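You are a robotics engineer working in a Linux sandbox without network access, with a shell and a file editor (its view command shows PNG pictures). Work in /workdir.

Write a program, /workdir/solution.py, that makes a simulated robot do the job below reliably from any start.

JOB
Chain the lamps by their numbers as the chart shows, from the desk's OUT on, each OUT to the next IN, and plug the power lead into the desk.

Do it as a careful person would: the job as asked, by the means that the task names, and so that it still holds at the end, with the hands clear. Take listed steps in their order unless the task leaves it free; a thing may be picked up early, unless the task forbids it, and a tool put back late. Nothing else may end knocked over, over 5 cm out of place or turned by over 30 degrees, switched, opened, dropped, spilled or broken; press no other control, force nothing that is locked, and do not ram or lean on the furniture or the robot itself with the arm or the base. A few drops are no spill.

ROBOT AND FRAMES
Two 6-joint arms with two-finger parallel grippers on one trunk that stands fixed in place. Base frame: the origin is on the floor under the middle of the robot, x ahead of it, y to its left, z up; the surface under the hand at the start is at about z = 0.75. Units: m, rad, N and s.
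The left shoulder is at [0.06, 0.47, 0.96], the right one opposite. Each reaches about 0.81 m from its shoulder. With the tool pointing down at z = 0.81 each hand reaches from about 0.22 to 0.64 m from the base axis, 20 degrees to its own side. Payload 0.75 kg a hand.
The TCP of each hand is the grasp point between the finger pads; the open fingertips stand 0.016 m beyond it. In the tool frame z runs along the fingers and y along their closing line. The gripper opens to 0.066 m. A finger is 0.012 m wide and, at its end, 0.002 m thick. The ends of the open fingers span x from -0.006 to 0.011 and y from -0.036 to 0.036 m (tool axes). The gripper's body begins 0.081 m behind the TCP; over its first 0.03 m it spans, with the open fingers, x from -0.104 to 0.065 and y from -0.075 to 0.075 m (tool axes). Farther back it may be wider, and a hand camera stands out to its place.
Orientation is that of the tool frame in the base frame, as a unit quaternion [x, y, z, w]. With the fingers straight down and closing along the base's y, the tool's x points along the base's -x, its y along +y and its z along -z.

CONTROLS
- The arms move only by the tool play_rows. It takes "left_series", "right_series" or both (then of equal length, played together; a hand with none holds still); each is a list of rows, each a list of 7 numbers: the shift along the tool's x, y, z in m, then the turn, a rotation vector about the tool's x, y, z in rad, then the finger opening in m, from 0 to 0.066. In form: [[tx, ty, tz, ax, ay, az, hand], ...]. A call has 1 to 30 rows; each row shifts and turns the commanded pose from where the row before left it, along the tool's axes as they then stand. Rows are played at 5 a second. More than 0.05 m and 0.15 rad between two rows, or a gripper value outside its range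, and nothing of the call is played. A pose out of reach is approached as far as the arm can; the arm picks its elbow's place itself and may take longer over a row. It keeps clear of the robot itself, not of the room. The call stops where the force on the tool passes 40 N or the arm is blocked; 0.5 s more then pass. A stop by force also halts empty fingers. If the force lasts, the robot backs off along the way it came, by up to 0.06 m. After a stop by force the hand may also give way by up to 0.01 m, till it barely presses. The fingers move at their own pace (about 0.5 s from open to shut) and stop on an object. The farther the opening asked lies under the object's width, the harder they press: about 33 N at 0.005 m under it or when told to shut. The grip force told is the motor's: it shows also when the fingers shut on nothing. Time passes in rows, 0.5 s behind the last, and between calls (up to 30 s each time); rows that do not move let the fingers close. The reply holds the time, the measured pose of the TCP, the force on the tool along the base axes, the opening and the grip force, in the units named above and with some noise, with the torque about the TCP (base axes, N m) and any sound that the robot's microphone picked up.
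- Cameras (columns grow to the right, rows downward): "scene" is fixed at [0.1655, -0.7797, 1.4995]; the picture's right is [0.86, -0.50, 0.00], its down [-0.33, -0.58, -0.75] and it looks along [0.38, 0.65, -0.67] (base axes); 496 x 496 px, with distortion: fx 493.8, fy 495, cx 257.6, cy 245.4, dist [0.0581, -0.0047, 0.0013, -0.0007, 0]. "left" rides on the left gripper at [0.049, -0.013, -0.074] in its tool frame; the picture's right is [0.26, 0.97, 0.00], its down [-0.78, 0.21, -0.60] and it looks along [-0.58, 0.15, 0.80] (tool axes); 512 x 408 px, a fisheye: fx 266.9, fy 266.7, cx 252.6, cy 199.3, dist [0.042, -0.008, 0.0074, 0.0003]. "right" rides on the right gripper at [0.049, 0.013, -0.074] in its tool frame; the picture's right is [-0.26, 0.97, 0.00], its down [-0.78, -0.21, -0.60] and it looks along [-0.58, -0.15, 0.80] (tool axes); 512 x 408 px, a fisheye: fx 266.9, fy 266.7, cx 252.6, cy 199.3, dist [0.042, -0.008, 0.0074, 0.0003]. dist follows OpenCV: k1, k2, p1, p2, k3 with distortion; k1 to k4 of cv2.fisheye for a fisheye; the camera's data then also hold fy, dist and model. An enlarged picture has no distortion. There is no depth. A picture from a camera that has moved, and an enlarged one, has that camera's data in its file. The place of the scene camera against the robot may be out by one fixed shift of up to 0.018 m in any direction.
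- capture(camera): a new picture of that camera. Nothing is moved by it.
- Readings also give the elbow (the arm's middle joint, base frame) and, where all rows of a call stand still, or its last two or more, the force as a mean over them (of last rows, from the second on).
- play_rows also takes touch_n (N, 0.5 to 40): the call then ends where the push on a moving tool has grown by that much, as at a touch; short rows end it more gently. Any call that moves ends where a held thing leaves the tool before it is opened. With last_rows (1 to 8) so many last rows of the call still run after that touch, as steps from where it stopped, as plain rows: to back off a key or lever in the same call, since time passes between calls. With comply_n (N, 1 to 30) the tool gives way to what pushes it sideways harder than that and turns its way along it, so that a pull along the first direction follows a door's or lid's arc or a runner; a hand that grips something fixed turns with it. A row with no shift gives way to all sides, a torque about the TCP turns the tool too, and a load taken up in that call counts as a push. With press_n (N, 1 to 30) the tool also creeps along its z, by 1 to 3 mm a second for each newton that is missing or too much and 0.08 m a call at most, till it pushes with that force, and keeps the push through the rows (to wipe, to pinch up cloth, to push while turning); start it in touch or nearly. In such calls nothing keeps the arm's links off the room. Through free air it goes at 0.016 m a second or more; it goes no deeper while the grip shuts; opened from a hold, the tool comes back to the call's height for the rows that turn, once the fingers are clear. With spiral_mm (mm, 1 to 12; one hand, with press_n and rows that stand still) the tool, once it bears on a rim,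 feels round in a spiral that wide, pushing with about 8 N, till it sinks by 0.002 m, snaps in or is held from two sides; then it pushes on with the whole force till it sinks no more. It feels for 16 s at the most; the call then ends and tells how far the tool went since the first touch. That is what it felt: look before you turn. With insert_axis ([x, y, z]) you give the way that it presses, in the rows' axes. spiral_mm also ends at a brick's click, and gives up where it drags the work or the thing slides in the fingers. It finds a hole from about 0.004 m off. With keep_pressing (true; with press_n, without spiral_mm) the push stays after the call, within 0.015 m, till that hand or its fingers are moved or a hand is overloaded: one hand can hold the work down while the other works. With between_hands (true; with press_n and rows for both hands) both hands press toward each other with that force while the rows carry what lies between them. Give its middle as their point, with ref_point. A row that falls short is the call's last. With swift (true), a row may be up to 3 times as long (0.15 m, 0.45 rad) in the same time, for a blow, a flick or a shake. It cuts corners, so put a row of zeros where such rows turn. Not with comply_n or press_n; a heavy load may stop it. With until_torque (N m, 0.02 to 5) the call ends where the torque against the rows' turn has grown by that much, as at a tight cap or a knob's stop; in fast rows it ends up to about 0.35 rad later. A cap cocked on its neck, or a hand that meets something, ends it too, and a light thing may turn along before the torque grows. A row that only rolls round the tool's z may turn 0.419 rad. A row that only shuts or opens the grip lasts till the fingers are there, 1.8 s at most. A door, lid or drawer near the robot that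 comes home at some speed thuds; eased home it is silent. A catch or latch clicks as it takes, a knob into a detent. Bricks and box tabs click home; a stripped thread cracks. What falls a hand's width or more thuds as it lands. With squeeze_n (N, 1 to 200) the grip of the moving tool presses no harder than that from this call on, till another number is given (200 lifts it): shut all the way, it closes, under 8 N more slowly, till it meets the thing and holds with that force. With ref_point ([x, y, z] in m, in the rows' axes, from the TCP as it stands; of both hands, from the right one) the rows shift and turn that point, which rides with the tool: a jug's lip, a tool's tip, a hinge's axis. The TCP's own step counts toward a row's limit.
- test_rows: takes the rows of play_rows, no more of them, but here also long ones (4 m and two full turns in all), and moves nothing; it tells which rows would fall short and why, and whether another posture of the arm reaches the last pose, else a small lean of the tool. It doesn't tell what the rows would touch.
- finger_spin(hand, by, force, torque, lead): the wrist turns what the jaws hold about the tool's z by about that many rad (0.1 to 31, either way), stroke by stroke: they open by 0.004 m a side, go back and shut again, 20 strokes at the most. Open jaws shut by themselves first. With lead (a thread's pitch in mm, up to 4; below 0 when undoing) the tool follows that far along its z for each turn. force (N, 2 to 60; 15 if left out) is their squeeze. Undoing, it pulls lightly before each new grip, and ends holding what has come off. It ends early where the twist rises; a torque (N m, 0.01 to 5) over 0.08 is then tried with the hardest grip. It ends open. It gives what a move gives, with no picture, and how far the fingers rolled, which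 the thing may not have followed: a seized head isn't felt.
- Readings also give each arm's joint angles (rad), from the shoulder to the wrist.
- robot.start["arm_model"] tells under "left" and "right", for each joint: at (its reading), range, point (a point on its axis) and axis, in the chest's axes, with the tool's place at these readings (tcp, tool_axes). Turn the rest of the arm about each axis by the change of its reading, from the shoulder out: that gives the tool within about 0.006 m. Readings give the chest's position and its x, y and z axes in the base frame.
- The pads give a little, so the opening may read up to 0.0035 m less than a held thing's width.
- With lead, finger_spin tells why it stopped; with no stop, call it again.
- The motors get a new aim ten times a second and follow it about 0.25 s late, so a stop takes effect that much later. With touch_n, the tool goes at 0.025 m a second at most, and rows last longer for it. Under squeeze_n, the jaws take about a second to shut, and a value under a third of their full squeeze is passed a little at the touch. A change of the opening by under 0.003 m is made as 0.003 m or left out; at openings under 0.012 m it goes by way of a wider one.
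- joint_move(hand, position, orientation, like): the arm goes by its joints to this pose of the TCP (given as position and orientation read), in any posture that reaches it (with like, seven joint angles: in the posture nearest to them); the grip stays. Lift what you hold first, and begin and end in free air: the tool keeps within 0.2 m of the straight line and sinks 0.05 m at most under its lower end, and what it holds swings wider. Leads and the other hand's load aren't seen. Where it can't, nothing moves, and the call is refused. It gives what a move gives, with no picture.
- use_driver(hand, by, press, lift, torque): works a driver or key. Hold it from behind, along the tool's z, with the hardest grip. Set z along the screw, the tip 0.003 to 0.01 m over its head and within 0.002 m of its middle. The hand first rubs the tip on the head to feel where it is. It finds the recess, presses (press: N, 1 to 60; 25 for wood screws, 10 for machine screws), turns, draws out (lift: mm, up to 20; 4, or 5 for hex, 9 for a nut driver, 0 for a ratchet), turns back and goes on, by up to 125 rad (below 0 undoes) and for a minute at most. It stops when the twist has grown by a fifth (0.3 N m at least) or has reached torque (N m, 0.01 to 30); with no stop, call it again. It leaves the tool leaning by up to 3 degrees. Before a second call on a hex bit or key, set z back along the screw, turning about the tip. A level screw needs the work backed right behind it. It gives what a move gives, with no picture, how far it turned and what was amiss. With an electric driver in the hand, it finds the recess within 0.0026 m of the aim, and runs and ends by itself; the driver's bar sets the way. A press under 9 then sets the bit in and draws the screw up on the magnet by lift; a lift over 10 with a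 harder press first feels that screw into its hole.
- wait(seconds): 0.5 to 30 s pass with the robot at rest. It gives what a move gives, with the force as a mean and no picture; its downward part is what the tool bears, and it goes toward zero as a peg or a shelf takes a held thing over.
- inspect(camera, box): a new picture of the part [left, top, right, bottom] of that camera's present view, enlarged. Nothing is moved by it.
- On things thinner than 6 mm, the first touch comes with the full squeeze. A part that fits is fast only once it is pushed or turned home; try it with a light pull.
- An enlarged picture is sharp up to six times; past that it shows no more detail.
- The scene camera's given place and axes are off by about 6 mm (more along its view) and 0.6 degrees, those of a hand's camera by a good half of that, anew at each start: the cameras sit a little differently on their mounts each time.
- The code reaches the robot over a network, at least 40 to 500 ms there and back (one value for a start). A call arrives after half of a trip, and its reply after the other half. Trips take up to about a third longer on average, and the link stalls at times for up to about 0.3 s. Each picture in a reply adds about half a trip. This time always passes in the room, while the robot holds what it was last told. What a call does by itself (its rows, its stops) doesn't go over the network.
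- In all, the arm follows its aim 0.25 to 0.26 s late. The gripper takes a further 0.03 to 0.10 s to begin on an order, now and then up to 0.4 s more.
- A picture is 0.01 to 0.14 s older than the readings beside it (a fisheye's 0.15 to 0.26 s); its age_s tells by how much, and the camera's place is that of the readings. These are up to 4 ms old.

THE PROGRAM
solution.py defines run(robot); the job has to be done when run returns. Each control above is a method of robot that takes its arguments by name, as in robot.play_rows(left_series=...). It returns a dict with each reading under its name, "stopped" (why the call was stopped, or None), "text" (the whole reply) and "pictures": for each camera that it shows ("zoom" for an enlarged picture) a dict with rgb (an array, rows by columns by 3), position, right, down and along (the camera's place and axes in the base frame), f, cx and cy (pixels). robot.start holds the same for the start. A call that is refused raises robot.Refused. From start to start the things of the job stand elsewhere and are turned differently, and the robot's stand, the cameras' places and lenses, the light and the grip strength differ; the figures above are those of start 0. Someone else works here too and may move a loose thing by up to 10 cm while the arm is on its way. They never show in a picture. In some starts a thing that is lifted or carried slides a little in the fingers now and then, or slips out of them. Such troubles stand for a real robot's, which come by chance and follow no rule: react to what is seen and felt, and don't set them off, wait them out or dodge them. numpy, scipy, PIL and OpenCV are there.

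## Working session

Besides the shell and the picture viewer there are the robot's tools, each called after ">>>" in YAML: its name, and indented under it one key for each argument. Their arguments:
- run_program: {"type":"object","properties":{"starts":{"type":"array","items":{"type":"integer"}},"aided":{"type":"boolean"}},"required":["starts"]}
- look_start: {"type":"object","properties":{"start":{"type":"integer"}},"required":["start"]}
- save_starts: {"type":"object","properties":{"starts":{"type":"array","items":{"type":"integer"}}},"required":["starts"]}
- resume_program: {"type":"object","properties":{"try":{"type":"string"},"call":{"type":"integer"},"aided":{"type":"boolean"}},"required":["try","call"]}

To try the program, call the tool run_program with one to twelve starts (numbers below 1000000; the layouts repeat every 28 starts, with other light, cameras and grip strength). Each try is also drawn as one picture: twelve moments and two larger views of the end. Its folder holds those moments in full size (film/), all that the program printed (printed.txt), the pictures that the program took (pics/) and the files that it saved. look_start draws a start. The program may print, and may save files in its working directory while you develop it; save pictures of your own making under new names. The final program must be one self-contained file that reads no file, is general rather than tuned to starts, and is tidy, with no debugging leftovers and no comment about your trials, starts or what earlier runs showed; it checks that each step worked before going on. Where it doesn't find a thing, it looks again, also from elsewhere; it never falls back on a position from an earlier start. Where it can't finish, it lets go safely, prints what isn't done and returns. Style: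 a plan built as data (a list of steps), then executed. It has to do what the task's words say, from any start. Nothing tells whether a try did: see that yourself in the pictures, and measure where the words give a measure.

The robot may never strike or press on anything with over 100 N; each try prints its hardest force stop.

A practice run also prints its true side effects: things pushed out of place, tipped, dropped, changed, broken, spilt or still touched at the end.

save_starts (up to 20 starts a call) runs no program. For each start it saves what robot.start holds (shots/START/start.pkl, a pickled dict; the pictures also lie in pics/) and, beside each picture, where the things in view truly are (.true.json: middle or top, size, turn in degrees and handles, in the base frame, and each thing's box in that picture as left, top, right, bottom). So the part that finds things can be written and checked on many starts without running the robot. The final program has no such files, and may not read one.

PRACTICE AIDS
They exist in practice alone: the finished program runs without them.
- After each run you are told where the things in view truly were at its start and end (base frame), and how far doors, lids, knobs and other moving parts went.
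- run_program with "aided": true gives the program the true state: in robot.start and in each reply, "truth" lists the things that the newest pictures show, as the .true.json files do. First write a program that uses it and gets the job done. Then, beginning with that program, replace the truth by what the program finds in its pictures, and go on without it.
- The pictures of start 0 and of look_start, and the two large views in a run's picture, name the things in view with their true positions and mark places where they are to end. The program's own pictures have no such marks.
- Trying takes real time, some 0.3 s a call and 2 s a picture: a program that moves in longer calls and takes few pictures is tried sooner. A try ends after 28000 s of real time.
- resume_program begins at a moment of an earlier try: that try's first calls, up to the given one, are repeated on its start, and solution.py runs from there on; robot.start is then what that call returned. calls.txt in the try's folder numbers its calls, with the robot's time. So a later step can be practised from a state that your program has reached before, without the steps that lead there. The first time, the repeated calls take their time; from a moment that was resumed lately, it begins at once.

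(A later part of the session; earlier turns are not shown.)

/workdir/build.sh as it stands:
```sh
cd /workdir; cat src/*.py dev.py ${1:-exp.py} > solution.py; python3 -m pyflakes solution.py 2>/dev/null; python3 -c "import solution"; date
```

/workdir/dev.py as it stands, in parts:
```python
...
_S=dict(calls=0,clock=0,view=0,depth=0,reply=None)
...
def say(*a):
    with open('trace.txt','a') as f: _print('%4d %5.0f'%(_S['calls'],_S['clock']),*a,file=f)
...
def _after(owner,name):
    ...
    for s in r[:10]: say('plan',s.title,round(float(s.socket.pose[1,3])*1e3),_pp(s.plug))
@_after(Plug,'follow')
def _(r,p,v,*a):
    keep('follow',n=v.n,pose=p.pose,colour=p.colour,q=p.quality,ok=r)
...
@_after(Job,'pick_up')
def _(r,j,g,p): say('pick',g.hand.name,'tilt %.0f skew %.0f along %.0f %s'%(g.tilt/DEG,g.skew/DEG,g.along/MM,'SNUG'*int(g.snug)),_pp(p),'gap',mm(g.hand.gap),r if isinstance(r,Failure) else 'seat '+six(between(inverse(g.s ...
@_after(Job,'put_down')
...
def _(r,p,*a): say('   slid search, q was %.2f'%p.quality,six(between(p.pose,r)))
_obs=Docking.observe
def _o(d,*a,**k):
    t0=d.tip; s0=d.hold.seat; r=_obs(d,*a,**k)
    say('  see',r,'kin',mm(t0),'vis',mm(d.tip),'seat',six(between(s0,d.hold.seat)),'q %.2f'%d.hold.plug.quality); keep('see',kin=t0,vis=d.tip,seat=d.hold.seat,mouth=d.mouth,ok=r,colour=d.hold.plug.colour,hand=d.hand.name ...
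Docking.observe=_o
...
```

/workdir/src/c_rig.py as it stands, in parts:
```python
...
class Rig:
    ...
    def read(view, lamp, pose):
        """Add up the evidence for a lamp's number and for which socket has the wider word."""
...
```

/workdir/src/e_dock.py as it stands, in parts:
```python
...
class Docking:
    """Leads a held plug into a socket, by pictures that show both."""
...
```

```bash
cd /workdir && cat src/e_dock.py
```

```text
# ---------------------------------------------------------------- holding a plug and pushing it home

# Between these readings the fingers hold a plug by top and bottom, by its sides, or askew.
HELD_GAPS = np.array([13.0, 14.9, 17.5, 23.5]) * MM
HELD_SPREAD = np.r_[2.5 * MM, MM, 2.5 * MM, 1.5 * DEG, 4 * DEG, 1.5 * DEG]
STAND_OFF = 30 * MM
# Force, pitch and yaw of each push; the wiggles free a plug that has wedged.
PUSHES = ((12, 0, 0), (14, 0, 0), (16, 0, 0), (19, 0, 0), (22, 0, 0), (22, 0, 4), (22, 0, -4),
          (22, -4, 0), (25, 0, 0), (25, 0, 7), (25, 0, -7), (25, -4, 0), (28, 0, 0))
HARDEST_READING = 35        # the robot backs off by itself a little above this force
NUDGES = np.array([(0, 0), (0, 0), (0, 0.9), (0, -0.9), (0.8, 0), (-0.8, 0), (0, 1.8),
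                   (0, -1.8)]) * MM


@dataclass(frozen=True)
class Grasp:
    """How a hand takes a plug by its sides."""
    hand: Hand
    tilt: float                 # how far the fingers lean towards the plug's tip
    skew: float = 0.0           # a turn against the plug, which the shutting fingers take out
    along: float = -17 * MM     # where on the body the fingers end
    snug: bool = False          # less open and higher up, to miss cords beside the plug

    @property
    def opening(self):
        return (25 + 14 * abs(np.sin(self.skew)) if self.snug else 34) * MM

    @property
    def pose(self):
        """The tool's pose in the plug's frame."""
        height = ((-1.0 if self.snug else -4.8) + 5.15 * np.sin(self.tilt)) * MM
        return (pointing((self.along, 0, height), self.tilt, self.skew)
                @ frame((-np.mean(FINGER_SPAN), 0, -FINGER_END)))

    @property
    def shut(self):
        """The grasp once the fingers have turned the plug their way."""
        return replace(self, skew=np.pi * round(self.skew / np.pi))


class Hold:
    """A plug in a hand."""

    def __init__(self, grasp, plug):
        self.grasp, self.hand, self.plug = grasp.shut, grasp.hand, plug
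        pinched = place(inverse(self.hand.pose) @ plug.pose, X * grasp.along) * (1, 0, 1)
        # The plug's pose in the tool's frame.
        self.seat = frame(pinched, self.grasp.pose[:3, :3].T) @ frame(-X * grasp.along)
        self.covered = False
        self.check()

    @property
    def pose(self):
        return self.hand.pose @ self.seat

    @property
    def on_its_side(self):
        return self.hand.gap < HELD_GAPS[1]

    @property
    def by_its_sides(self):
        return HELD_GAPS[1] <= self.hand.gap < HELD_GAPS[2]

    def tool_for(self, plug_pose):
        return plug_pose @ inverse(self.seat)

    def check(self):
        if not HELD_GAPS[0] < self.hand.gap < HELD_GAPS[-1]:
            raise Failure(f"the fingers don't hold the {self.plug.colour} plug")

    def fit(self, view, guess, search, with_tip):
        """The plug as a picture shows it within some millimetres of a pose."""
        plug = Plug(self.plug.colour, guess)
        if plug.colour == POWER:
            plug.shift(view, search, with_tip)
            plug.refine(view, HELD_SPREAD * 0.6, (1.5, 1, 0.6, 0.5), with_tip=with_tip)
        else:
            plug.shift(view, search)
            rough = plug.pose
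            plug.refine(view, HELD_SPREAD, (1.5, 1))
            plug.refine(view, HELD_SPREAD, (0.8, 0.5, 0.4), rough, with_tip=with_tip, any_change=True)
        return plug

    def best_fit(self, view, with_tip):
        """The plug where it sat, unless it shows clearly better as slid in the fingers."""
        guess, ends = view.tool @ self.seat, np.outer((-30 * MM, 10 * MM), X)

        def merit(plug):
            return plug.quality - 15 * np.abs(place(inverse(guess) @ plug.pose, ends) - ends).max()

        fits = [self.fit(view, guess, (0, 0, 0), with_tip)]
        if fits[0].quality < 0.88:
            fits.append(self.fit(view, guess, (6, 1, 1), with_tip))
        if max(plug.quality for plug in fits) < 0.75:
            slid = Plug(self.plug.colour, guess).search_slid(view, self.grasp.along)
            fits += [self.fit(view, pose @ frame(-X * back * MM), (1, 1, 1), with_tip)
                     for pose in (guess, slid) for back in (0, 3, 6)]
        return max(fits, key=merit)

    def look(self, with_tip=True):
        """Measure how the plug sits in the fingers; gives the picture with the plug masked."""
        self.check()
        view, colour = self.hand.look(place(self.pose, -X * 2 * MM), half=95), self.plug.colour
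        fingers = view.blocked
        if colour != POWER:     # a coloured plug stands out against the farther finger
            view.blocked = self.hand.finger_mask(view, np.sign(self.hand.mount[1, 3]))
        view.blocked = view.blocked | other_cords(view, colour, HUES)
        plug = self.best_fit(view, with_tip)
        if not plug.seen:
            raise Failure(f"the {colour} plug isn't seen in the fingers")
        self.plug.pose, self.seat = plug.pose, inverse(view.tool) @ plug.pose
        self.covered = plug.tipless or plug.is_covered(view, self.grasp.along - 4 * MM)
        view.blocked = fingers
        plug.hide(view)
        return view


class Docking:
    """Leads a held plug into a socket, by pictures that show both."""

    def __init__(self, hold, socket):
        self.hold, self.hand, self.socket = hold, hold.hand, socket
        self.mouth = socket.pose
        self.length = hold.plug.tip[1, 0]
        self.hand.heard_snap = False

    @property
    def tip(self):
        """Where the plug's tip is, from the middle of the socket's mouth."""
        return place(inverse(self.mouth) @ self.hold.pose, X * self.length)

    def tool_at(self, depth, across=(0, 0), lean=(0, 0, 0)):
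        tip = self.mouth @ frame((depth, *across), turn(lean))
        return self.hold.tool_for(tip @ frame(-X * self.length))

    def observe(self, search=3, with_tip=True):
        """Measure the plug and the socket anew; tells whether the socket was seen."""
        view = self.hold.look(with_tip)
        edges = self.socket.outline(10)
        edges[:, :3] -= self.socket.centre
        rough = best_shift(view, view.grey, self.mouth, edges,
                           lattice(search, search, 0, step=0.5), depth=0.7 * MM)[0]
        spread = np.r_[3 * MM, 3 * MM, MM if search < 5 else 2 * MM, [0.3 * DEG] * 3]
        fit = fit_outline(view, view.grey, rough, lambda _: edges, spread, (1, 0.6, 0.5))
        seen = fit.share > 0.6 and fit.agreeing.sum() >= 12
        if seen:
            self.mouth = frame(fit.pose[:3, 3], self.mouth[:3, :3])
        return seen

    def press(self, depth, across, force, lean=(0, 0, 0)):
        contact = self.mouth @ frame((depth - 4 * MM, *across))
        return self.hand.press(self.tool_at(depth, across, lean), contact, force)

    def line_up(self, across):
        """Bring the tip close before the mouth, each joint moving the way it will go on."""
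        for depth, learn in ((-15, 0.9), (-10, 0.6)):
            self.hand.glide(self.tool_at(depth * MM, across), learn)
        for depth in (-6, -4.5, -3.5, -3.5):
            self.hand.glide(self.tool_at(depth * MM, across), 0.5)
            self.observe(with_tip=not self.socket.round)
            if np.abs(self.tip[1:] - across).max() < MM:
                break

    def try_entry(self, across):
        """Press lightly; tells whether the tip has gone into the mouth."""
        self.hand.glide(self.tool_at(-MM, across))
        for depth, force in ((1, 2), (2, 5)):
            self.press(depth * MM, across, force)
        self.observe(search=4, with_tip=False)
        for force in (8, 10):
            self.press(self.tip[0] + 2 * MM, self.tip[1:], force)
        return self.tip[0] > MM

    def enter(self):
        """Set the tip into the mouth; after a miss it draws back and tries a little beside."""
        for across in NUDGES:
            self.hand.glide(self.tool_at(-STAND_OFF))
            if not self.observe(search=14):
                raise Failure("the socket isn't seen past the plug")
            self.line_up(across)
            if self.try_entry(across):
                self.socket.unit.pose[:2, 3] += (self.mouth - self.socket.pose)[:2, 3]
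                return
            self.press(self.tip[0] - 4 * MM, self.tip[1:], -3)
        raise Failure("the plug doesn't go into the socket")

    def push_home(self):
        """Push harder and harder; tells whether the plug has clicked."""
        for force, *lean in PUSHES:
            if self.hand.heard_snap or np.linalg.norm(self.hand.force) > HARDEST_READING:
                break
            if self.press(self.tip[0] + 2 * MM, self.tip[1:], force, np.r_[0, lean] * DEG):
                break
        return self.hand.heard_snap
```

```bash
cd /workdir && cat src/f_job.py
```

```text
# ---------------------------------------------------------------- the job

# Tilts and skews of a grasp, the most wanted first. A steeper hand would meet a lamp's head.
DOCKING_TILTS = np.array([18, 22, 26, 30, 35]) * DEG
CARRYING_TILTS = np.array([18, 8, 0, 26, 35]) * DEG
SKEWS = np.array([0, 22, -22]) * DEG
TRAVEL_HEIGHT = 0.82
CORD_SWING = 0.11       # the length over which a cord bends when its plug is moved aside
CORD_REACH = 0.27       # how far apart the cord lets its plugs lie without a pull
TIPPING_ROLL = 54 * DEG
SLIDING_PUSHES = (2, 5, 8, 11, 13, 15, *[17] * 10)
FLUSH = 3 * MM          # how far a plug that has clicked may seem to stand out
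ATTEMPTS = 14


@dataclass(eq=False)
class Step:
    """Put a plug into a socket."""
    title: str
    socket: Socket
    plug: Plug              # as it was last seen
    twin: "Step" = None     # the step for the lead's other plug

    @property
    def colour(self):
        return self.plug.colour

    def hindrance(self, later, poses):
        """How far a later step's plug, at these poses, is in the way of this step's lead.

        It must keep out of the lanes before both sockets. Unless its own socket lies between
        them, it must also keep out of the cord's arch, which it would hook when carried out.
        """
        sockets = [step.socket for step in (self, self.twin) if step]
        ends = np.array([socket.pose[:2, 3] for socket in sockets])
        half = np.ptp(ends[:, 1]) / 2
        depths = [socket.intrusion(poses) for socket in sockets]
        if half and abs(later.socket.pose[1, 3] - ends[:, 1].mean()) > half:
            ahead, aside = ((poses @ np.r_[BODY.mean(axis=0), 1])[..., :2] - ends.mean(axis=0)).T
            arch = 0.05 + 0.11 * np.sqrt(np.maximum(1 - (aside / half) ** 2, 0))
            depths.append(np.minimum(arch + ahead, half - np.abs(aside)))
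        return np.max(depths, axis=0)


def easiest(options, ease):
    """The first option that is easy, or else the least hard one, with its ease."""
    best = (None, -np.inf)
    for option in options:
        value = ease(option)
        if value > best[1]:
            best = (option, value)
        if value >= 1:
            break
    return best


class Job:
    def __init__(self, robot):
        self.hands = [Hand(robot, "left"), Hand(robot, "right")]
        self.rig = Rig(self.hands)
        self.working = None     # the hand that is over the bench
        self.plan = []

    @property
    def waiting(self):
        """The steps that are still to be done, in their order."""
        return list(dict.fromkeys(step for step in self.plan if not step.socket.lead))

    # -- getting about

    def travel(self, hand, pose, pace=0.04):
        """Go to a pose, clear of all that lies on the bench, with the other hand out of the way."""
        if self.working not in (None, hand):
            self.park(self.working)
        self.working = hand
        start, end = (shifted(at, Z * max(TRAVEL_HEIGHT - at[2, 3], 0)) for at in (hand.pose, pose))
        rise, descent = ([way] if low[2, 3] < TRAVEL_HEIGHT else []
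                         for way, low in ((start, hand.pose), (pose, pose)))
        hand.move(*rise, *hand.halfway(start, end), end, *descent, pace=pace)

    def park(self, hand):
        self.working = None
        self.travel(hand, pointing((0.30, 0.40 * hand.side, 1.0), 0))
        self.working = None

    def hand_at(self, y):
        return self.hands[0] if y > 0 else self.hands[1]

    def view_from(self, hand, position, tilt, *part):
        """A picture from about this place, as far as the arm takes it with ease."""
        options = [pointing(position + Y * hand.side * aside, tilt + lean * DEG)
                   for aside in (0, 0.04, 0.08, 0.12) for lean in (0, -10, 10, -20)]
        hand.opening = WIDE_OPEN
        self.travel(hand, easiest(options, lambda pose: hand.ease(pose) + 0.3)[0])
        return hand.look(*part)

    # -- finding the lamps and the desk

    def find_fingers(self, hand):
        for x, y in ((0.27, 0.16), (0.25, 0.30), (0.30, 0.08), (0.22, 0.22)):
            self.travel(hand, pointing((x, y * hand.side, 0.95), 0))
            if hand.find_fingers():
                return
        raise Failure(f"the {hand.name} camera doesn't show its fingers")

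    def find_row(self, hand):
        """About how far ahead the lamps' fronts stand."""
        if self.rig.units:
            return self.rig.front
        for x, y in ((0.36, 0.12), (0.36, 0.32), (0.42, 0.10), (0.30, 0.10)):
            view = self.view_from(hand, np.array([x, y * hand.side, 1.02]), 30 * DEG)
            labels = label_places(view)
            if labels:
                return np.median(labels, axis=0)[0] - LABEL_CENTRE[0]
        raise Failure("no lamp is seen")

    def scan_row(self, hand, back, height, first):
        """Pass along the hand's half of the row till nothing more is to be found there."""
        front = self.find_row(hand)
        for y in hand.side * np.arange(first, 0.62, 0.11):
            view = self.view_from(hand, np.array([front - back, y, height]), 30 * DEG)
            self.rig.sight_lamps(hand, view)
            if self.rig.lamps and not self.rig.desk:
                self.rig.sight_desk(hand, view)
            outermost = max((unit.pose[1, 3] * hand.side for unit in self.rig.units), default=0)
            if y * hand.side > outermost + (0.05 if self.rig.desk else 0.2):
                break

    def survey(self):
        for hand in self.hands:
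            self.park(hand)
        for back, height, first in ((0.07, 0.89, 0.03), (0.085, 0.90, 0.08), (0.055, 0.91, 0.05)):
            for hand in self.hands:
                if hand.mount is hand.given_mount:
                    self.find_fingers(hand)
                self.scan_row(hand, back, height, first)
            if len(self.rig.lamps) == LAMP_COUNT and self.rig.desk:
                return
        raise Failure(f"{len(self.rig.lamps)} lamps and {'a' if self.rig.desk else 'no'} desk are seen")

    def sweep(self, count):
        """The y's from which the bench before the whole row is overlooked."""
        ys = [socket.pose[1, 3] for socket in self.rig.sockets]
        return np.linspace(min(ys) + 0.02, max(ys) + 0.02, count)

    def calibrate(self):
        """See the row once more, with the arms about as they are when they take plugs."""
        for y in self.sweep(6):
            hand = self.hand_at(y)
            view = self.view_from(hand, np.array([self.rig.front - 0.11, y, 0.92]), 0)
            self.rig.sight_again(hand, view)
        self.rig.note_gaps()

    # -- finding plugs

    def overlook(self, x, y, height=1.0):
        """The map of the bench round a place."""
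        front = self.rig.front_at(y)
        middle = np.array([min(x, front - 0.105), y, BENCH])
        view = self.view_from(self.hand_at(y), np.array([middle[0] - 0.055, y, height]), 8 * DEG,
                              middle, 120)
        for socket in self.rig.sockets:
            if socket.lead:
                Plug(socket.lead, socket.pose).hide(view)
        return Overview(view, front)

    def find_leads(self):
        """Each lead as its left and its right plug, seen from the bend of its cord."""
        found = {colour: [] for colour in LEAD_COLOURS}
        for back, count, enough in ((0.10, 5, 2), (0.21, 5, 1), (0.13, 8, 1)):
            for y in self.sweep(count)[::-1]:
                overview = self.overlook(self.rig.front - back, y)
                for colour, known in found.items():
                    clear = [plug for plug in overview.plugs(colour) if plug.quality > 0.6]
                    found[colour] = distinct(known + clear)[:2]
            if all(len(plugs) >= enough for plugs in found.values()):
                return [self.left_and_right(plugs) for plugs in found.values()]
        missing = [colour for colour, plugs in found.items() if not plugs]
        raise Failure(f"no {' or '.join(missing)} lead is seen")

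    @staticmethod
    def left_and_right(plugs):
        """A lead's plugs in the order that leaves its cord uncrossed; from one, a guess at both."""
        leftward = unit_vector(sum(plug.lying[:3, 1] for plug in plugs) + 0.5 * Y)
        if len(plugs) == 1:
            return [Plug(plugs[0].colour, shifted(plugs[0].pose, side * leftward * 28 * MM))
                    for side in (1, -1)]
        return sorted(plugs, key=lambda plug: -leftward @ plug.middle)

    def identify(self, plugs):
        """Give plugs of one colour to the steps whose plugs lay nearest; tells which these are."""
        steps = [step for step in self.waiting if plugs and step.colour == plugs[0].colour]
        apart = [[np.sum((step.plug.middle - plug.middle) ** 2) for plug in plugs] for step in steps]
        pairs = list(zip(*linear_sum_assignment(apart))) if steps else []
        for row, column in pairs:
            steps[row].plug = plugs[column]
        return [steps[row] for row, _ in pairs]

    def find_plug(self, step, overview):
        """Find a step's plug anew, from farther and farther round; or else the lead's other one."""
        wanted = sum(other.colour == step.colour for other in self.waiting)
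        x, y = np.mean([other.plug.middle[:2] for other in self.waiting
                        if other.colour == step.colour], axis=0)
        places = [(x, y), step.plug.middle[:2], (x - 0.06, y + 0.07, 0.96), (x - 0.06, y - 0.07, 0.96)]
        places += [(self.rig.front - back, along) for back in (0.10, 0.21)
                   for along in sorted(self.sweep(5), key=lambda along: abs(along - y))]
        found = [plug for plug in overview.plugs(step.colour)
                 if abs(plug.middle[1] - overview.view.eye[1]) < 0.1]
        for index, position in enumerate(places):
            clear = sum(plug.quality > 0.65 for plug in found)
            if clear >= wanted or (found and index >= (4 if clear else 9)):
                break
            found = distinct(found + self.overlook(*position).plugs(step.colour))
        if not found:
            raise Failure(f"no loose {step.colour} plug is seen")
        if step not in self.identify(found[:wanted]):
            step.plug, step.twin.plug = step.twin.plug, step.plug

    # -- choosing how to take a plug and where to put it

    def grasp_ease(self, grasp, plug_pose):
        tool = plug_pose @ grasp.pose
        if self.rig.clearance(tool, grasp.opening) < 2 * MM:
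            return -1.0
        return grasp.hand.ease(tool) + 0.3

    @staticmethod
    def dock_ease(grasp, socket):
        return min(grasp.hand.ease(socket.pose @ frame(-X * back) @ grasp.shut.pose)
                   for back in (0, STAND_OFF + 10 * MM))

    def best_docker(self, socket):
        return easiest((Grasp(*way) for way in product(self.hands, DOCKING_TILTS)),
                       lambda grasp: self.dock_ease(grasp, socket))[0]

    def grasps(self, plug, attempt, tilts, skews):
        """The ways to take a plug, with the fingers where least lies in their way."""
        overview = plug.overview
        clutter = overview.clutter(plug)

        def in_the_way(along, half):
            zone = lattice(9, half, 0, step=1.5) + X * (along - 2 * MM)
            return overview.at(clutter, place(plug.lying, zone)).mean()

        along, snug = Grasp.along, in_the_way(Grasp.along, 24) > 0.03 or attempt % 4 == 3
        if snug:
            alongs = np.roll([-17 * MM, -24 * MM, -10 * MM], -(attempt // 2))
            along = min(alongs, key=lambda at: in_the_way(at, 12) - 0.03 * (at == alongs[0]))
        return [Grasp(hand, tilt, skew, along, snug)
                for skew in skews for hand in self.hands for tilt in tilts]

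    def docking_grasp(self, plug, socket, attempt):
        """A grasp that takes the plug from where it lies right into the socket, or None."""
        grasps = self.grasps(plug, attempt, DOCKING_TILTS, SKEWS)
        docking = {grasp: self.dock_ease(grasp, socket) for grasp in grasps if not grasp.skew}
        grasp, ease = easiest(grasps, lambda grasp: min(
            docking[grasp.shut], self.grasp_ease(grasp, plug.lying)) - 0.3 * abs(grasp.skew))
        return grasp if ease > min(0.6 - 0.04 * attempt, max(docking.values()) - 0.2) else None

    def free_spot(self, step, plug, ease, roll=0.0):
        """A near place, free and with ease(place) good, where the plug's cord will let it lie."""
        overview, anchor = plug.overview, place(plug.lying, -X * (CORD_SWING + 16 * MM))
        middles = plug.middle + lattice(140, 200, 0, step=10)
        middles = middles[np.linalg.norm(middles - anchor, axis=1) > 0.8 * CORD_SWING]
        yaws = np.arctan2(*(middles - anchor)[:, 1::-1].T)
        spots = np.array([level((*middle[:2], BENCH + BODY[1, 2]), yaw) @ frame(-BODY.mean(axis=0))
                          for middle, yaw in zip(middles, yaws)])
        spine = np.array([[ahead * MM, 0, 0, 1] for ahead in (6, -8, -17, -28)])
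        points = (spots @ spine.T).transpose(0, 2, 1)[..., :3]
        free = cv2.distanceTransform((overview.clutter(plug) == 0).astype(np.uint8), cv2.DIST_L2, 3)
        room = np.minimum(overview.at(free * overview.CELL, points),
                          self.rig.front_at(points[..., 1]) - 15 * MM - points[..., 0])
        cost = (np.linalg.norm(middles - plug.middle, axis=1) + 0.03 * np.abs(yaws)
                + 0.3 * np.abs(middles[:, 1] - step.socket.pose[1, 3])
                + 400 * np.mean(np.maximum(24 * MM - room, 0) ** 2, axis=1)
                + 0.05 * (1 - overview.at(overview.shown, points).mean(axis=1))
                + 12 * sum(socket.intrusion(spots) for socket in self.rig.sockets if socket.lead))
        waiting = self.waiting
        earlier = {other.colour: other for other in waiting[:waiting.index(step)]}
        for index, other in enumerate(earlier.values()):
            if other is not step.twin:
                cost += (3 if index else 12) * other.hindrance(step, spots)
        if step.twin and step.twin.socket.lead:
            root = place(step.twin.socket.pose, BODY[0] * X)
            cost += 12 * np.maximum(np.linalg.norm(points[:, -1] - root, axis=1) - CORD_REACH, 0)
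        rolled = frame(Z * 13 * MM, turn(X * roll)) if roll else np.eye(4)
        return easiest((spots[index] @ rolled for index in np.argsort(cost)), ease)

    # -- taking and putting down

    def take(self, grasp, plug):
        """Shut the fingers on a plug, leading them by pictures."""
        hand = grasp.hand
        hand.opening = grasp.opening
        self.travel(hand, shifted(plug.lying @ frame(-X * 12 * MM), Z * 30 * MM) @ grasp.pose)
        if not plug.follow(hand.look(plug.middle, half=100), 12, 28):
            raise Failure(f"the {plug.colour} plug isn't where it was seen")
        for height, learn in ((20, 0.9), (12, 0.6), (0, 0)):
            hand.glide(shifted(plug.lying @ grasp.pose, Z * height * MM), learn)
        if not plug.follow(hand.look(plug.middle, half=90), 5):
            raise Failure(f"the {plug.colour} plug isn't between the fingers")
        hand.grip(0.0)
        return Hold(grasp, plug)

    def pick_up(self, grasp, plug):
        """Take a plug and lift it a little, drawing it from under what may lie over it."""
        hold, hand = self.take(grasp, plug), grasp.hand
        backward, tip = -plug.lying[:3, 0], place(plug.pose, plug.tip[1] * X)
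        near_row = np.clip(tip[0] - self.rig.front_at(tip[1]) + 50 * MM, 0, 35 * MM)
        drawn = shifted(hand.pose, backward * near_row * max(-backward[0], 0))
        hand.move(shifted(drawn, Z * 4 * MM), shifted(drawn, Z * 22 * MM), pace=0.015)
        hold.check()
        if hold.by_its_sides:
            hold.look()
        if hold.covered:
            hand.move(shifted(hand.pose, backward * 30 * MM), pace=0.015)
            hold.look()
        return hold

    def let_go(self, hand):
        """Open the fingers without a jerk and take them up and back."""
        hand.relax()
        hand.grip(max(26 * MM, hand.opening))
        hand.move(shifted(hand.pose, (-8 * MM, 0, 40 * MM)), pace=0.015)

    def put_down(self, hold, spot):
        hand, above = hold.hand, hold.tool_for(shifted(spot, Z * 18 * MM))
        if np.linalg.norm(above[:2, 3] - hand.pose[:2, 3]) < 60 * MM and hold.covered:
            hand.move(above, pace=0.015)
        else:
            self.travel(hand, above, pace=0.025)
        for height, learn in ((7, 0.8), (1, 0)):
            hand.glide(hold.tool_for(shifted(spot, Z * height * MM)), learn)
        self.let_go(hand)
        hold.plug.pose = spot

    def lay_free(self, step, hold, plug):
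        """Put a plug that is covered or didn't lie flat down nearby, free and flat."""
        rolls, least = ((TIPPING_ROLL, -TIPPING_ROLL), 0) if hold.on_its_side else ((0,), 35 * MM)

        def ease(spot):
            far_enough = np.linalg.norm(spot[:2, 3] - plug.pose[:2, 3]) >= least
            return self.grasp_ease(hold.grasp, spot) + 0.3 if far_enough else -1

        spots = [self.free_spot(step, plug, ease, roll) for roll in rolls]
        self.put_down(hold, max(spots, key=lambda found: min(found[1], 1) - np.linalg.norm(
            found[0][:3, 3] - plug.middle))[0])

    def set_aside(self, step, attempt, onward=lambda spot: 1):
        """Move a step's plug to a free place at which onward(place) is good."""
        plug = step.plug
        grasps = self.grasps(plug, attempt, CARRYING_TILTS, (*SKEWS, np.pi))
        grasp, ease = easiest(grasps, lambda grasp: self.grasp_ease(grasp, plug.lying))
        if ease < 0.3:
            raise Failure(f"the {plug.colour} plug is out of reach")

        def ease_at(spot):
            there = onward(spot)
            return there if there < 0.3 else min(there, self.grasp_ease(grasp.shut, spot) + 0.3)

        spot, ease = self.free_spot(step, plug, ease_at)
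        if ease < 0.3:
            raise Failure(f"there is no place for the {plug.colour} plug")
        self.put_down(self.pick_up(grasp, plug), spot)

    # -- one step

    def slide_back(self, socket):
        """Slide a socket's unit against the rail by its middle; a plug's push would turn it."""
        face = level(socket.unit.pose[:3, 3] + Z * (SOCKET_HEIGHT + 6 * MM), self.rig.yaw)
        ways = (Grasp(*way, along=-4.6 * MM) for way in product(self.hands, DOCKING_TILTS[2:]))
        grasp = easiest(ways, lambda way: min(way.hand.ease(face @ frame(X * ahead) @ way.pose)
                                              for ahead in (-25 * MM, 15 * MM)))[0]
        hand, depth = grasp.hand, -2 * MM
        hand.opening = 12 * MM
        self.travel(hand, face @ frame(-X * 25 * MM) @ grasp.pose)
        for back, learn in ((14, 0.9), (7, 0.6), (2, 0)):
            hand.glide(face @ frame(-X * back * MM) @ grasp.pose, learn)
        for force in SLIDING_PUSHES:
            contact = face @ frame(X * (depth + 2 * MM))
            stopped = hand.press(contact @ grasp.pose, contact, force)
            before, depth = depth, between(face, hand.pose @ inverse(grasp.pose))[0]
            if stopped or (force == SLIDING_PUSHES[-1] and depth < before + MM):
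                break
        hand.relax()
        hand.move(shifted(hand.pose, (-15 * MM, 0, 10 * MM)), pace=0.015)
        socket.unit.pose = level(socket.unit.pose[:3, 3] + X * max(depth - 2 * MM, 0), self.rig.yaw)
        socket.unit.backed = socket.unit.follow(self.look_at(socket, 0)) is not None

    def in_the_way(self, step, overview):
        """A later step whose plug, as a map shows it, is in the way of this step's lead."""
        for colour in dict.fromkeys(later.colour for later in self.waiting):
            plugs = [plug for plug in overview.plugs(colour) if plug.quality > 0.6]
            for later in self.identify(plugs[:2]) if colour != step.colour else ():
                if step.hindrance(later, later.plug.lying) > 3 * MM:
                    return later
        return None

    def connect(self, step, attempt):
        """One round of a step: it clears the way, brings the plug within reach or plugs it in."""
        socket, clearing = step.socket, attempt < 6
        if not socket.unit.backed:
            self.slide_back(socket)
        suspects = [later.plug.middle for later in self.waiting if later.colour != step.colour
                    and clearing and step.hindrance(later, later.plug.lying) > 3 * MM]
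        for position in (*suspects, socket.pose[:3, 3]):
            overview = self.overlook(*position[:2])
            later = clearing and self.in_the_way(step, overview)
            if later:
                return self.set_aside(later, attempt)
        self.find_plug(step, overview)
        if attempt == 10 and step.twin in self.waiting and step.twin.plug.overview:
            step.plug, step.twin.plug = step.twin.plug, step.plug
        plug = copy(step.plug)
        grasp = self.docking_grasp(plug, socket, attempt)
        if not grasp:
            docker = self.best_docker(socket)
            return self.set_aside(step, attempt, lambda spot: self.grasp_ease(docker, spot))
        hold = self.pick_up(grasp, step.plug)
        if hold.covered or not hold.by_its_sides:
            return self.lay_free(step, hold, plug)
        docking = Docking(hold, socket)
        try:
            self.travel(hold.hand, docking.tool_at(-STAND_OFF - 15 * MM, (0, 10 * MM)), pace=0.025)
            docking.enter()
        except Failure:
            if hold.hand.gap > 5 * MM:
                hold.hand.glide(shifted(hold.hand.pose, -X * 20 * MM))
                self.put_down(hold, plug.lying)
                socket.unit.follow(self.look_at(socket, 0))
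            raise
        socket.lead = plug.colour
        socket.unit.backed = socket.clicked = docking.push_home()
        return self.let_go(hold.hand)

    def look_at(self, socket, aside):
        """A near picture of a socket and the rest of its unit."""
        hand = self.hand_at(socket.pose[1, 3])
        options = [pointing(place(socket.pose, (-back, aside, 0.06 + abs(aside))), tilt)
                   for back in (0.02, 0.04) for tilt in DOCKING_TILTS]
        hand.opening = WIDE_OPEN
        self.travel(hand, easiest(options, lambda pose: hand.ease(pose) + 0.4)[0])
        return hand.look(place(socket.pose, (0, -socket.offset / 2, 5 * MM)), half=110)

    def is_home(self, step):
        """Whether the step's plug sits right in its socket; one that stands out is pushed again."""
        socket, standing_out = step.socket, []
        for aside in (0, -socket.offset / 2, socket.offset / 2):
            view, plug = self.look_at(socket, aside), Plug(step.colour, socket.pose)
            seen, rest = plug.follow(view, 10, loose=False), copy(view)
            if seen:
                plug.hide(rest)
            unit_pose = socket.unit.follow(rest)
            if unit_pose is not None and socket.looks_empty(rest):
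                socket.lead = None
                return False
            if seen and unit_pose is not None:
                standing_out.append((plug.standing_out(view, unit_pose @ frame(socket.centre)), plug))
                if standing_out[-1][0] < (FLUSH if socket.clicked else MM):
                    return True
        if socket.clicked and len(standing_out) < 2:
            print(f"{step.title}: the plug has clicked, but isn't seen clearly")
            return True
        if not standing_out:
            socket.lead = None
            return False
        gap, plug = min(standing_out, key=lambda entry: entry[0])
        docking = Docking(self.take(self.best_docker(socket), plug), socket)
        docking.observe(with_tip=False)
        socket.clicked = docking.push_home() or (socket.clicked and gap < FLUSH + MM)
        self.let_go(docking.hand)
        return socket.clicked

    def carry_out(self, step):
        for attempt in range(ATTEMPTS):
            try:
                if not step.socket.lead:
                    self.connect(step, attempt)
                if step.socket.lead and self.is_home(step):
                    return
            except Failure as failure:
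                print(f"{step.title}: {failure}")
                if self.working:
                    self.let_go(self.working)
        raise Failure(f"{step.title} couldn't be plugged")

    def make_plan(self, leads):
        """The steps in the chart's order, each link with the lead that lies nearest to it."""
        desk = self.rig.desk
        chain = [("the desk's OUT", next(socket for socket in desk.sockets if not socket.round))]
        for number, lamp in enumerate(self.rig.numbered_lamps(), 1):
            inlet, outlet = (lamp.sockets[index] for index in np.argsort(lamp.lettering))
            chain += [(f"lamp {number}'s IN", inlet), (f"lamp {number}'s OUT", outlet)]
        links = list(zip(chain[0::2], chain[1::2]))
        ends = np.array([[socket.pose[1, 3] for _, socket in link] for link in links])
        lying = np.array([[plug.middle[1] for plug in lead] for lead in leads])
        nearest = linear_sum_assignment((ends.mean(axis=1)[:, None] - lying.mean(axis=1)) ** 2)[1]
        steps = []
        for link, (start, end), index in zip(links, ends, nearest):
            plugs = leads[index] if start > end else leads[index][::-1]
            first, second = (Step(*named, plug) for named, plug in zip(link, plugs))
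            first.twin, second.twin = second, first
            steps += [first, second]
        socket = next(socket for socket in desk.sockets if socket.round)
        power = Step("the desk's power socket", socket,
                     Plug(POWER, socket.pose @ frame((-0.1, 0.05, 0))))
        # A step that is already done is only checked: so the chain is gone over before the power,
        # and the plug beside the power's once more after it.
        return steps + steps[::-1] + [power, steps[0]]


def run(robot):
    job = Job(robot)
    try:
        job.survey()
        job.calibrate()
        job.plan = job.make_plan(job.find_leads())
        for step in job.plan:
            job.carry_out(step)
    except (Failure, robot.Refused) as failure:
        undone = ", ".join(step.title for step in job.waiting) if job.plan else "any socket"
        print(f"Stopped: {failure}. Not plugged: {undone}.")
    for hand in job.hands:
        try:
            job.park(hand)
        except (Failure, robot.Refused) as failure:
            print(f"The {hand.name} hand isn't parked: {failure}.")
```

```bash
cd /workdir && python3 - <<'E'
s=open('dev.py').read()
s=s.replace("""@_after(Plug,'follow')
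def _(r,p,v,*a):""","""@_after(Plug,'follow')
def _(r,p,v,*a,**k):""")
s=s.replace("+' TIPLESS'*int(p.tipless))",")")
s=s.replace("""_obs=Docking.observe""","""@_after(Hold,'best_fit')
def _(r,h,*a): _S['q']=r.quality; _S['tipless']=r.tipless; (r.tipless and say('   TIPLESS'))
_obs=Docking.observe""")
s=s.replace("'q %.2f'%d.hold.plug.quality","'q %.2f'%_S.get('q',0)")
open('dev.py','w').write(s)
E
sh build.sh; ls; ls start0 start0/pics shots | head -80
```

```text
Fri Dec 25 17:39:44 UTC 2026
ba.py
ba2.py
ba3.py
ba_init.pkl
ba_out.pkl
bm.pkl
bm.py
bm_prep.py
build.sh
cal.py
dev.py
e1.py
e10.py
e11.py
e12.py
e13.py
e14.py
e15.py
e16.py
e17.py
e18.py
e19.py
e2.py
e20.py
e21.py
e22.py
e23.py
e24.py
e25.py
e3.py
e4.py
e5.py
e6.py
e7.py
e8.py
e9.py
exp.py
exp2.py
exp3.py
exp_ins.py
f1.py
f2.py
k1.py
k2.py
k3.py
k4.py
k5.py
kin.py
lib0.py
m1.py
m2.py
mont.py
off.py
p1.py
pics
pu.py
runs
s1.py
shots
solution.py
src
src_017
src_018
src_019
src_020
start0
t1.py
t10.py
t11.py
t12.py
t2.py
t3.py
t4.py
t5.py
t6.py
t7.py
t8.py
t9.py
tb.py
tr.sh
v
vw.py
shots:
0
1
10
11
12
13
14
15
16
17
18
19
2
20
21
22
23
24
25
26
27
3
4
5
6
7
8
9

start0:
pics

start0/pics:
000_left.json
000_left.png
000_right.json
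000_right.png
000_scene.json
000_scene.png
```

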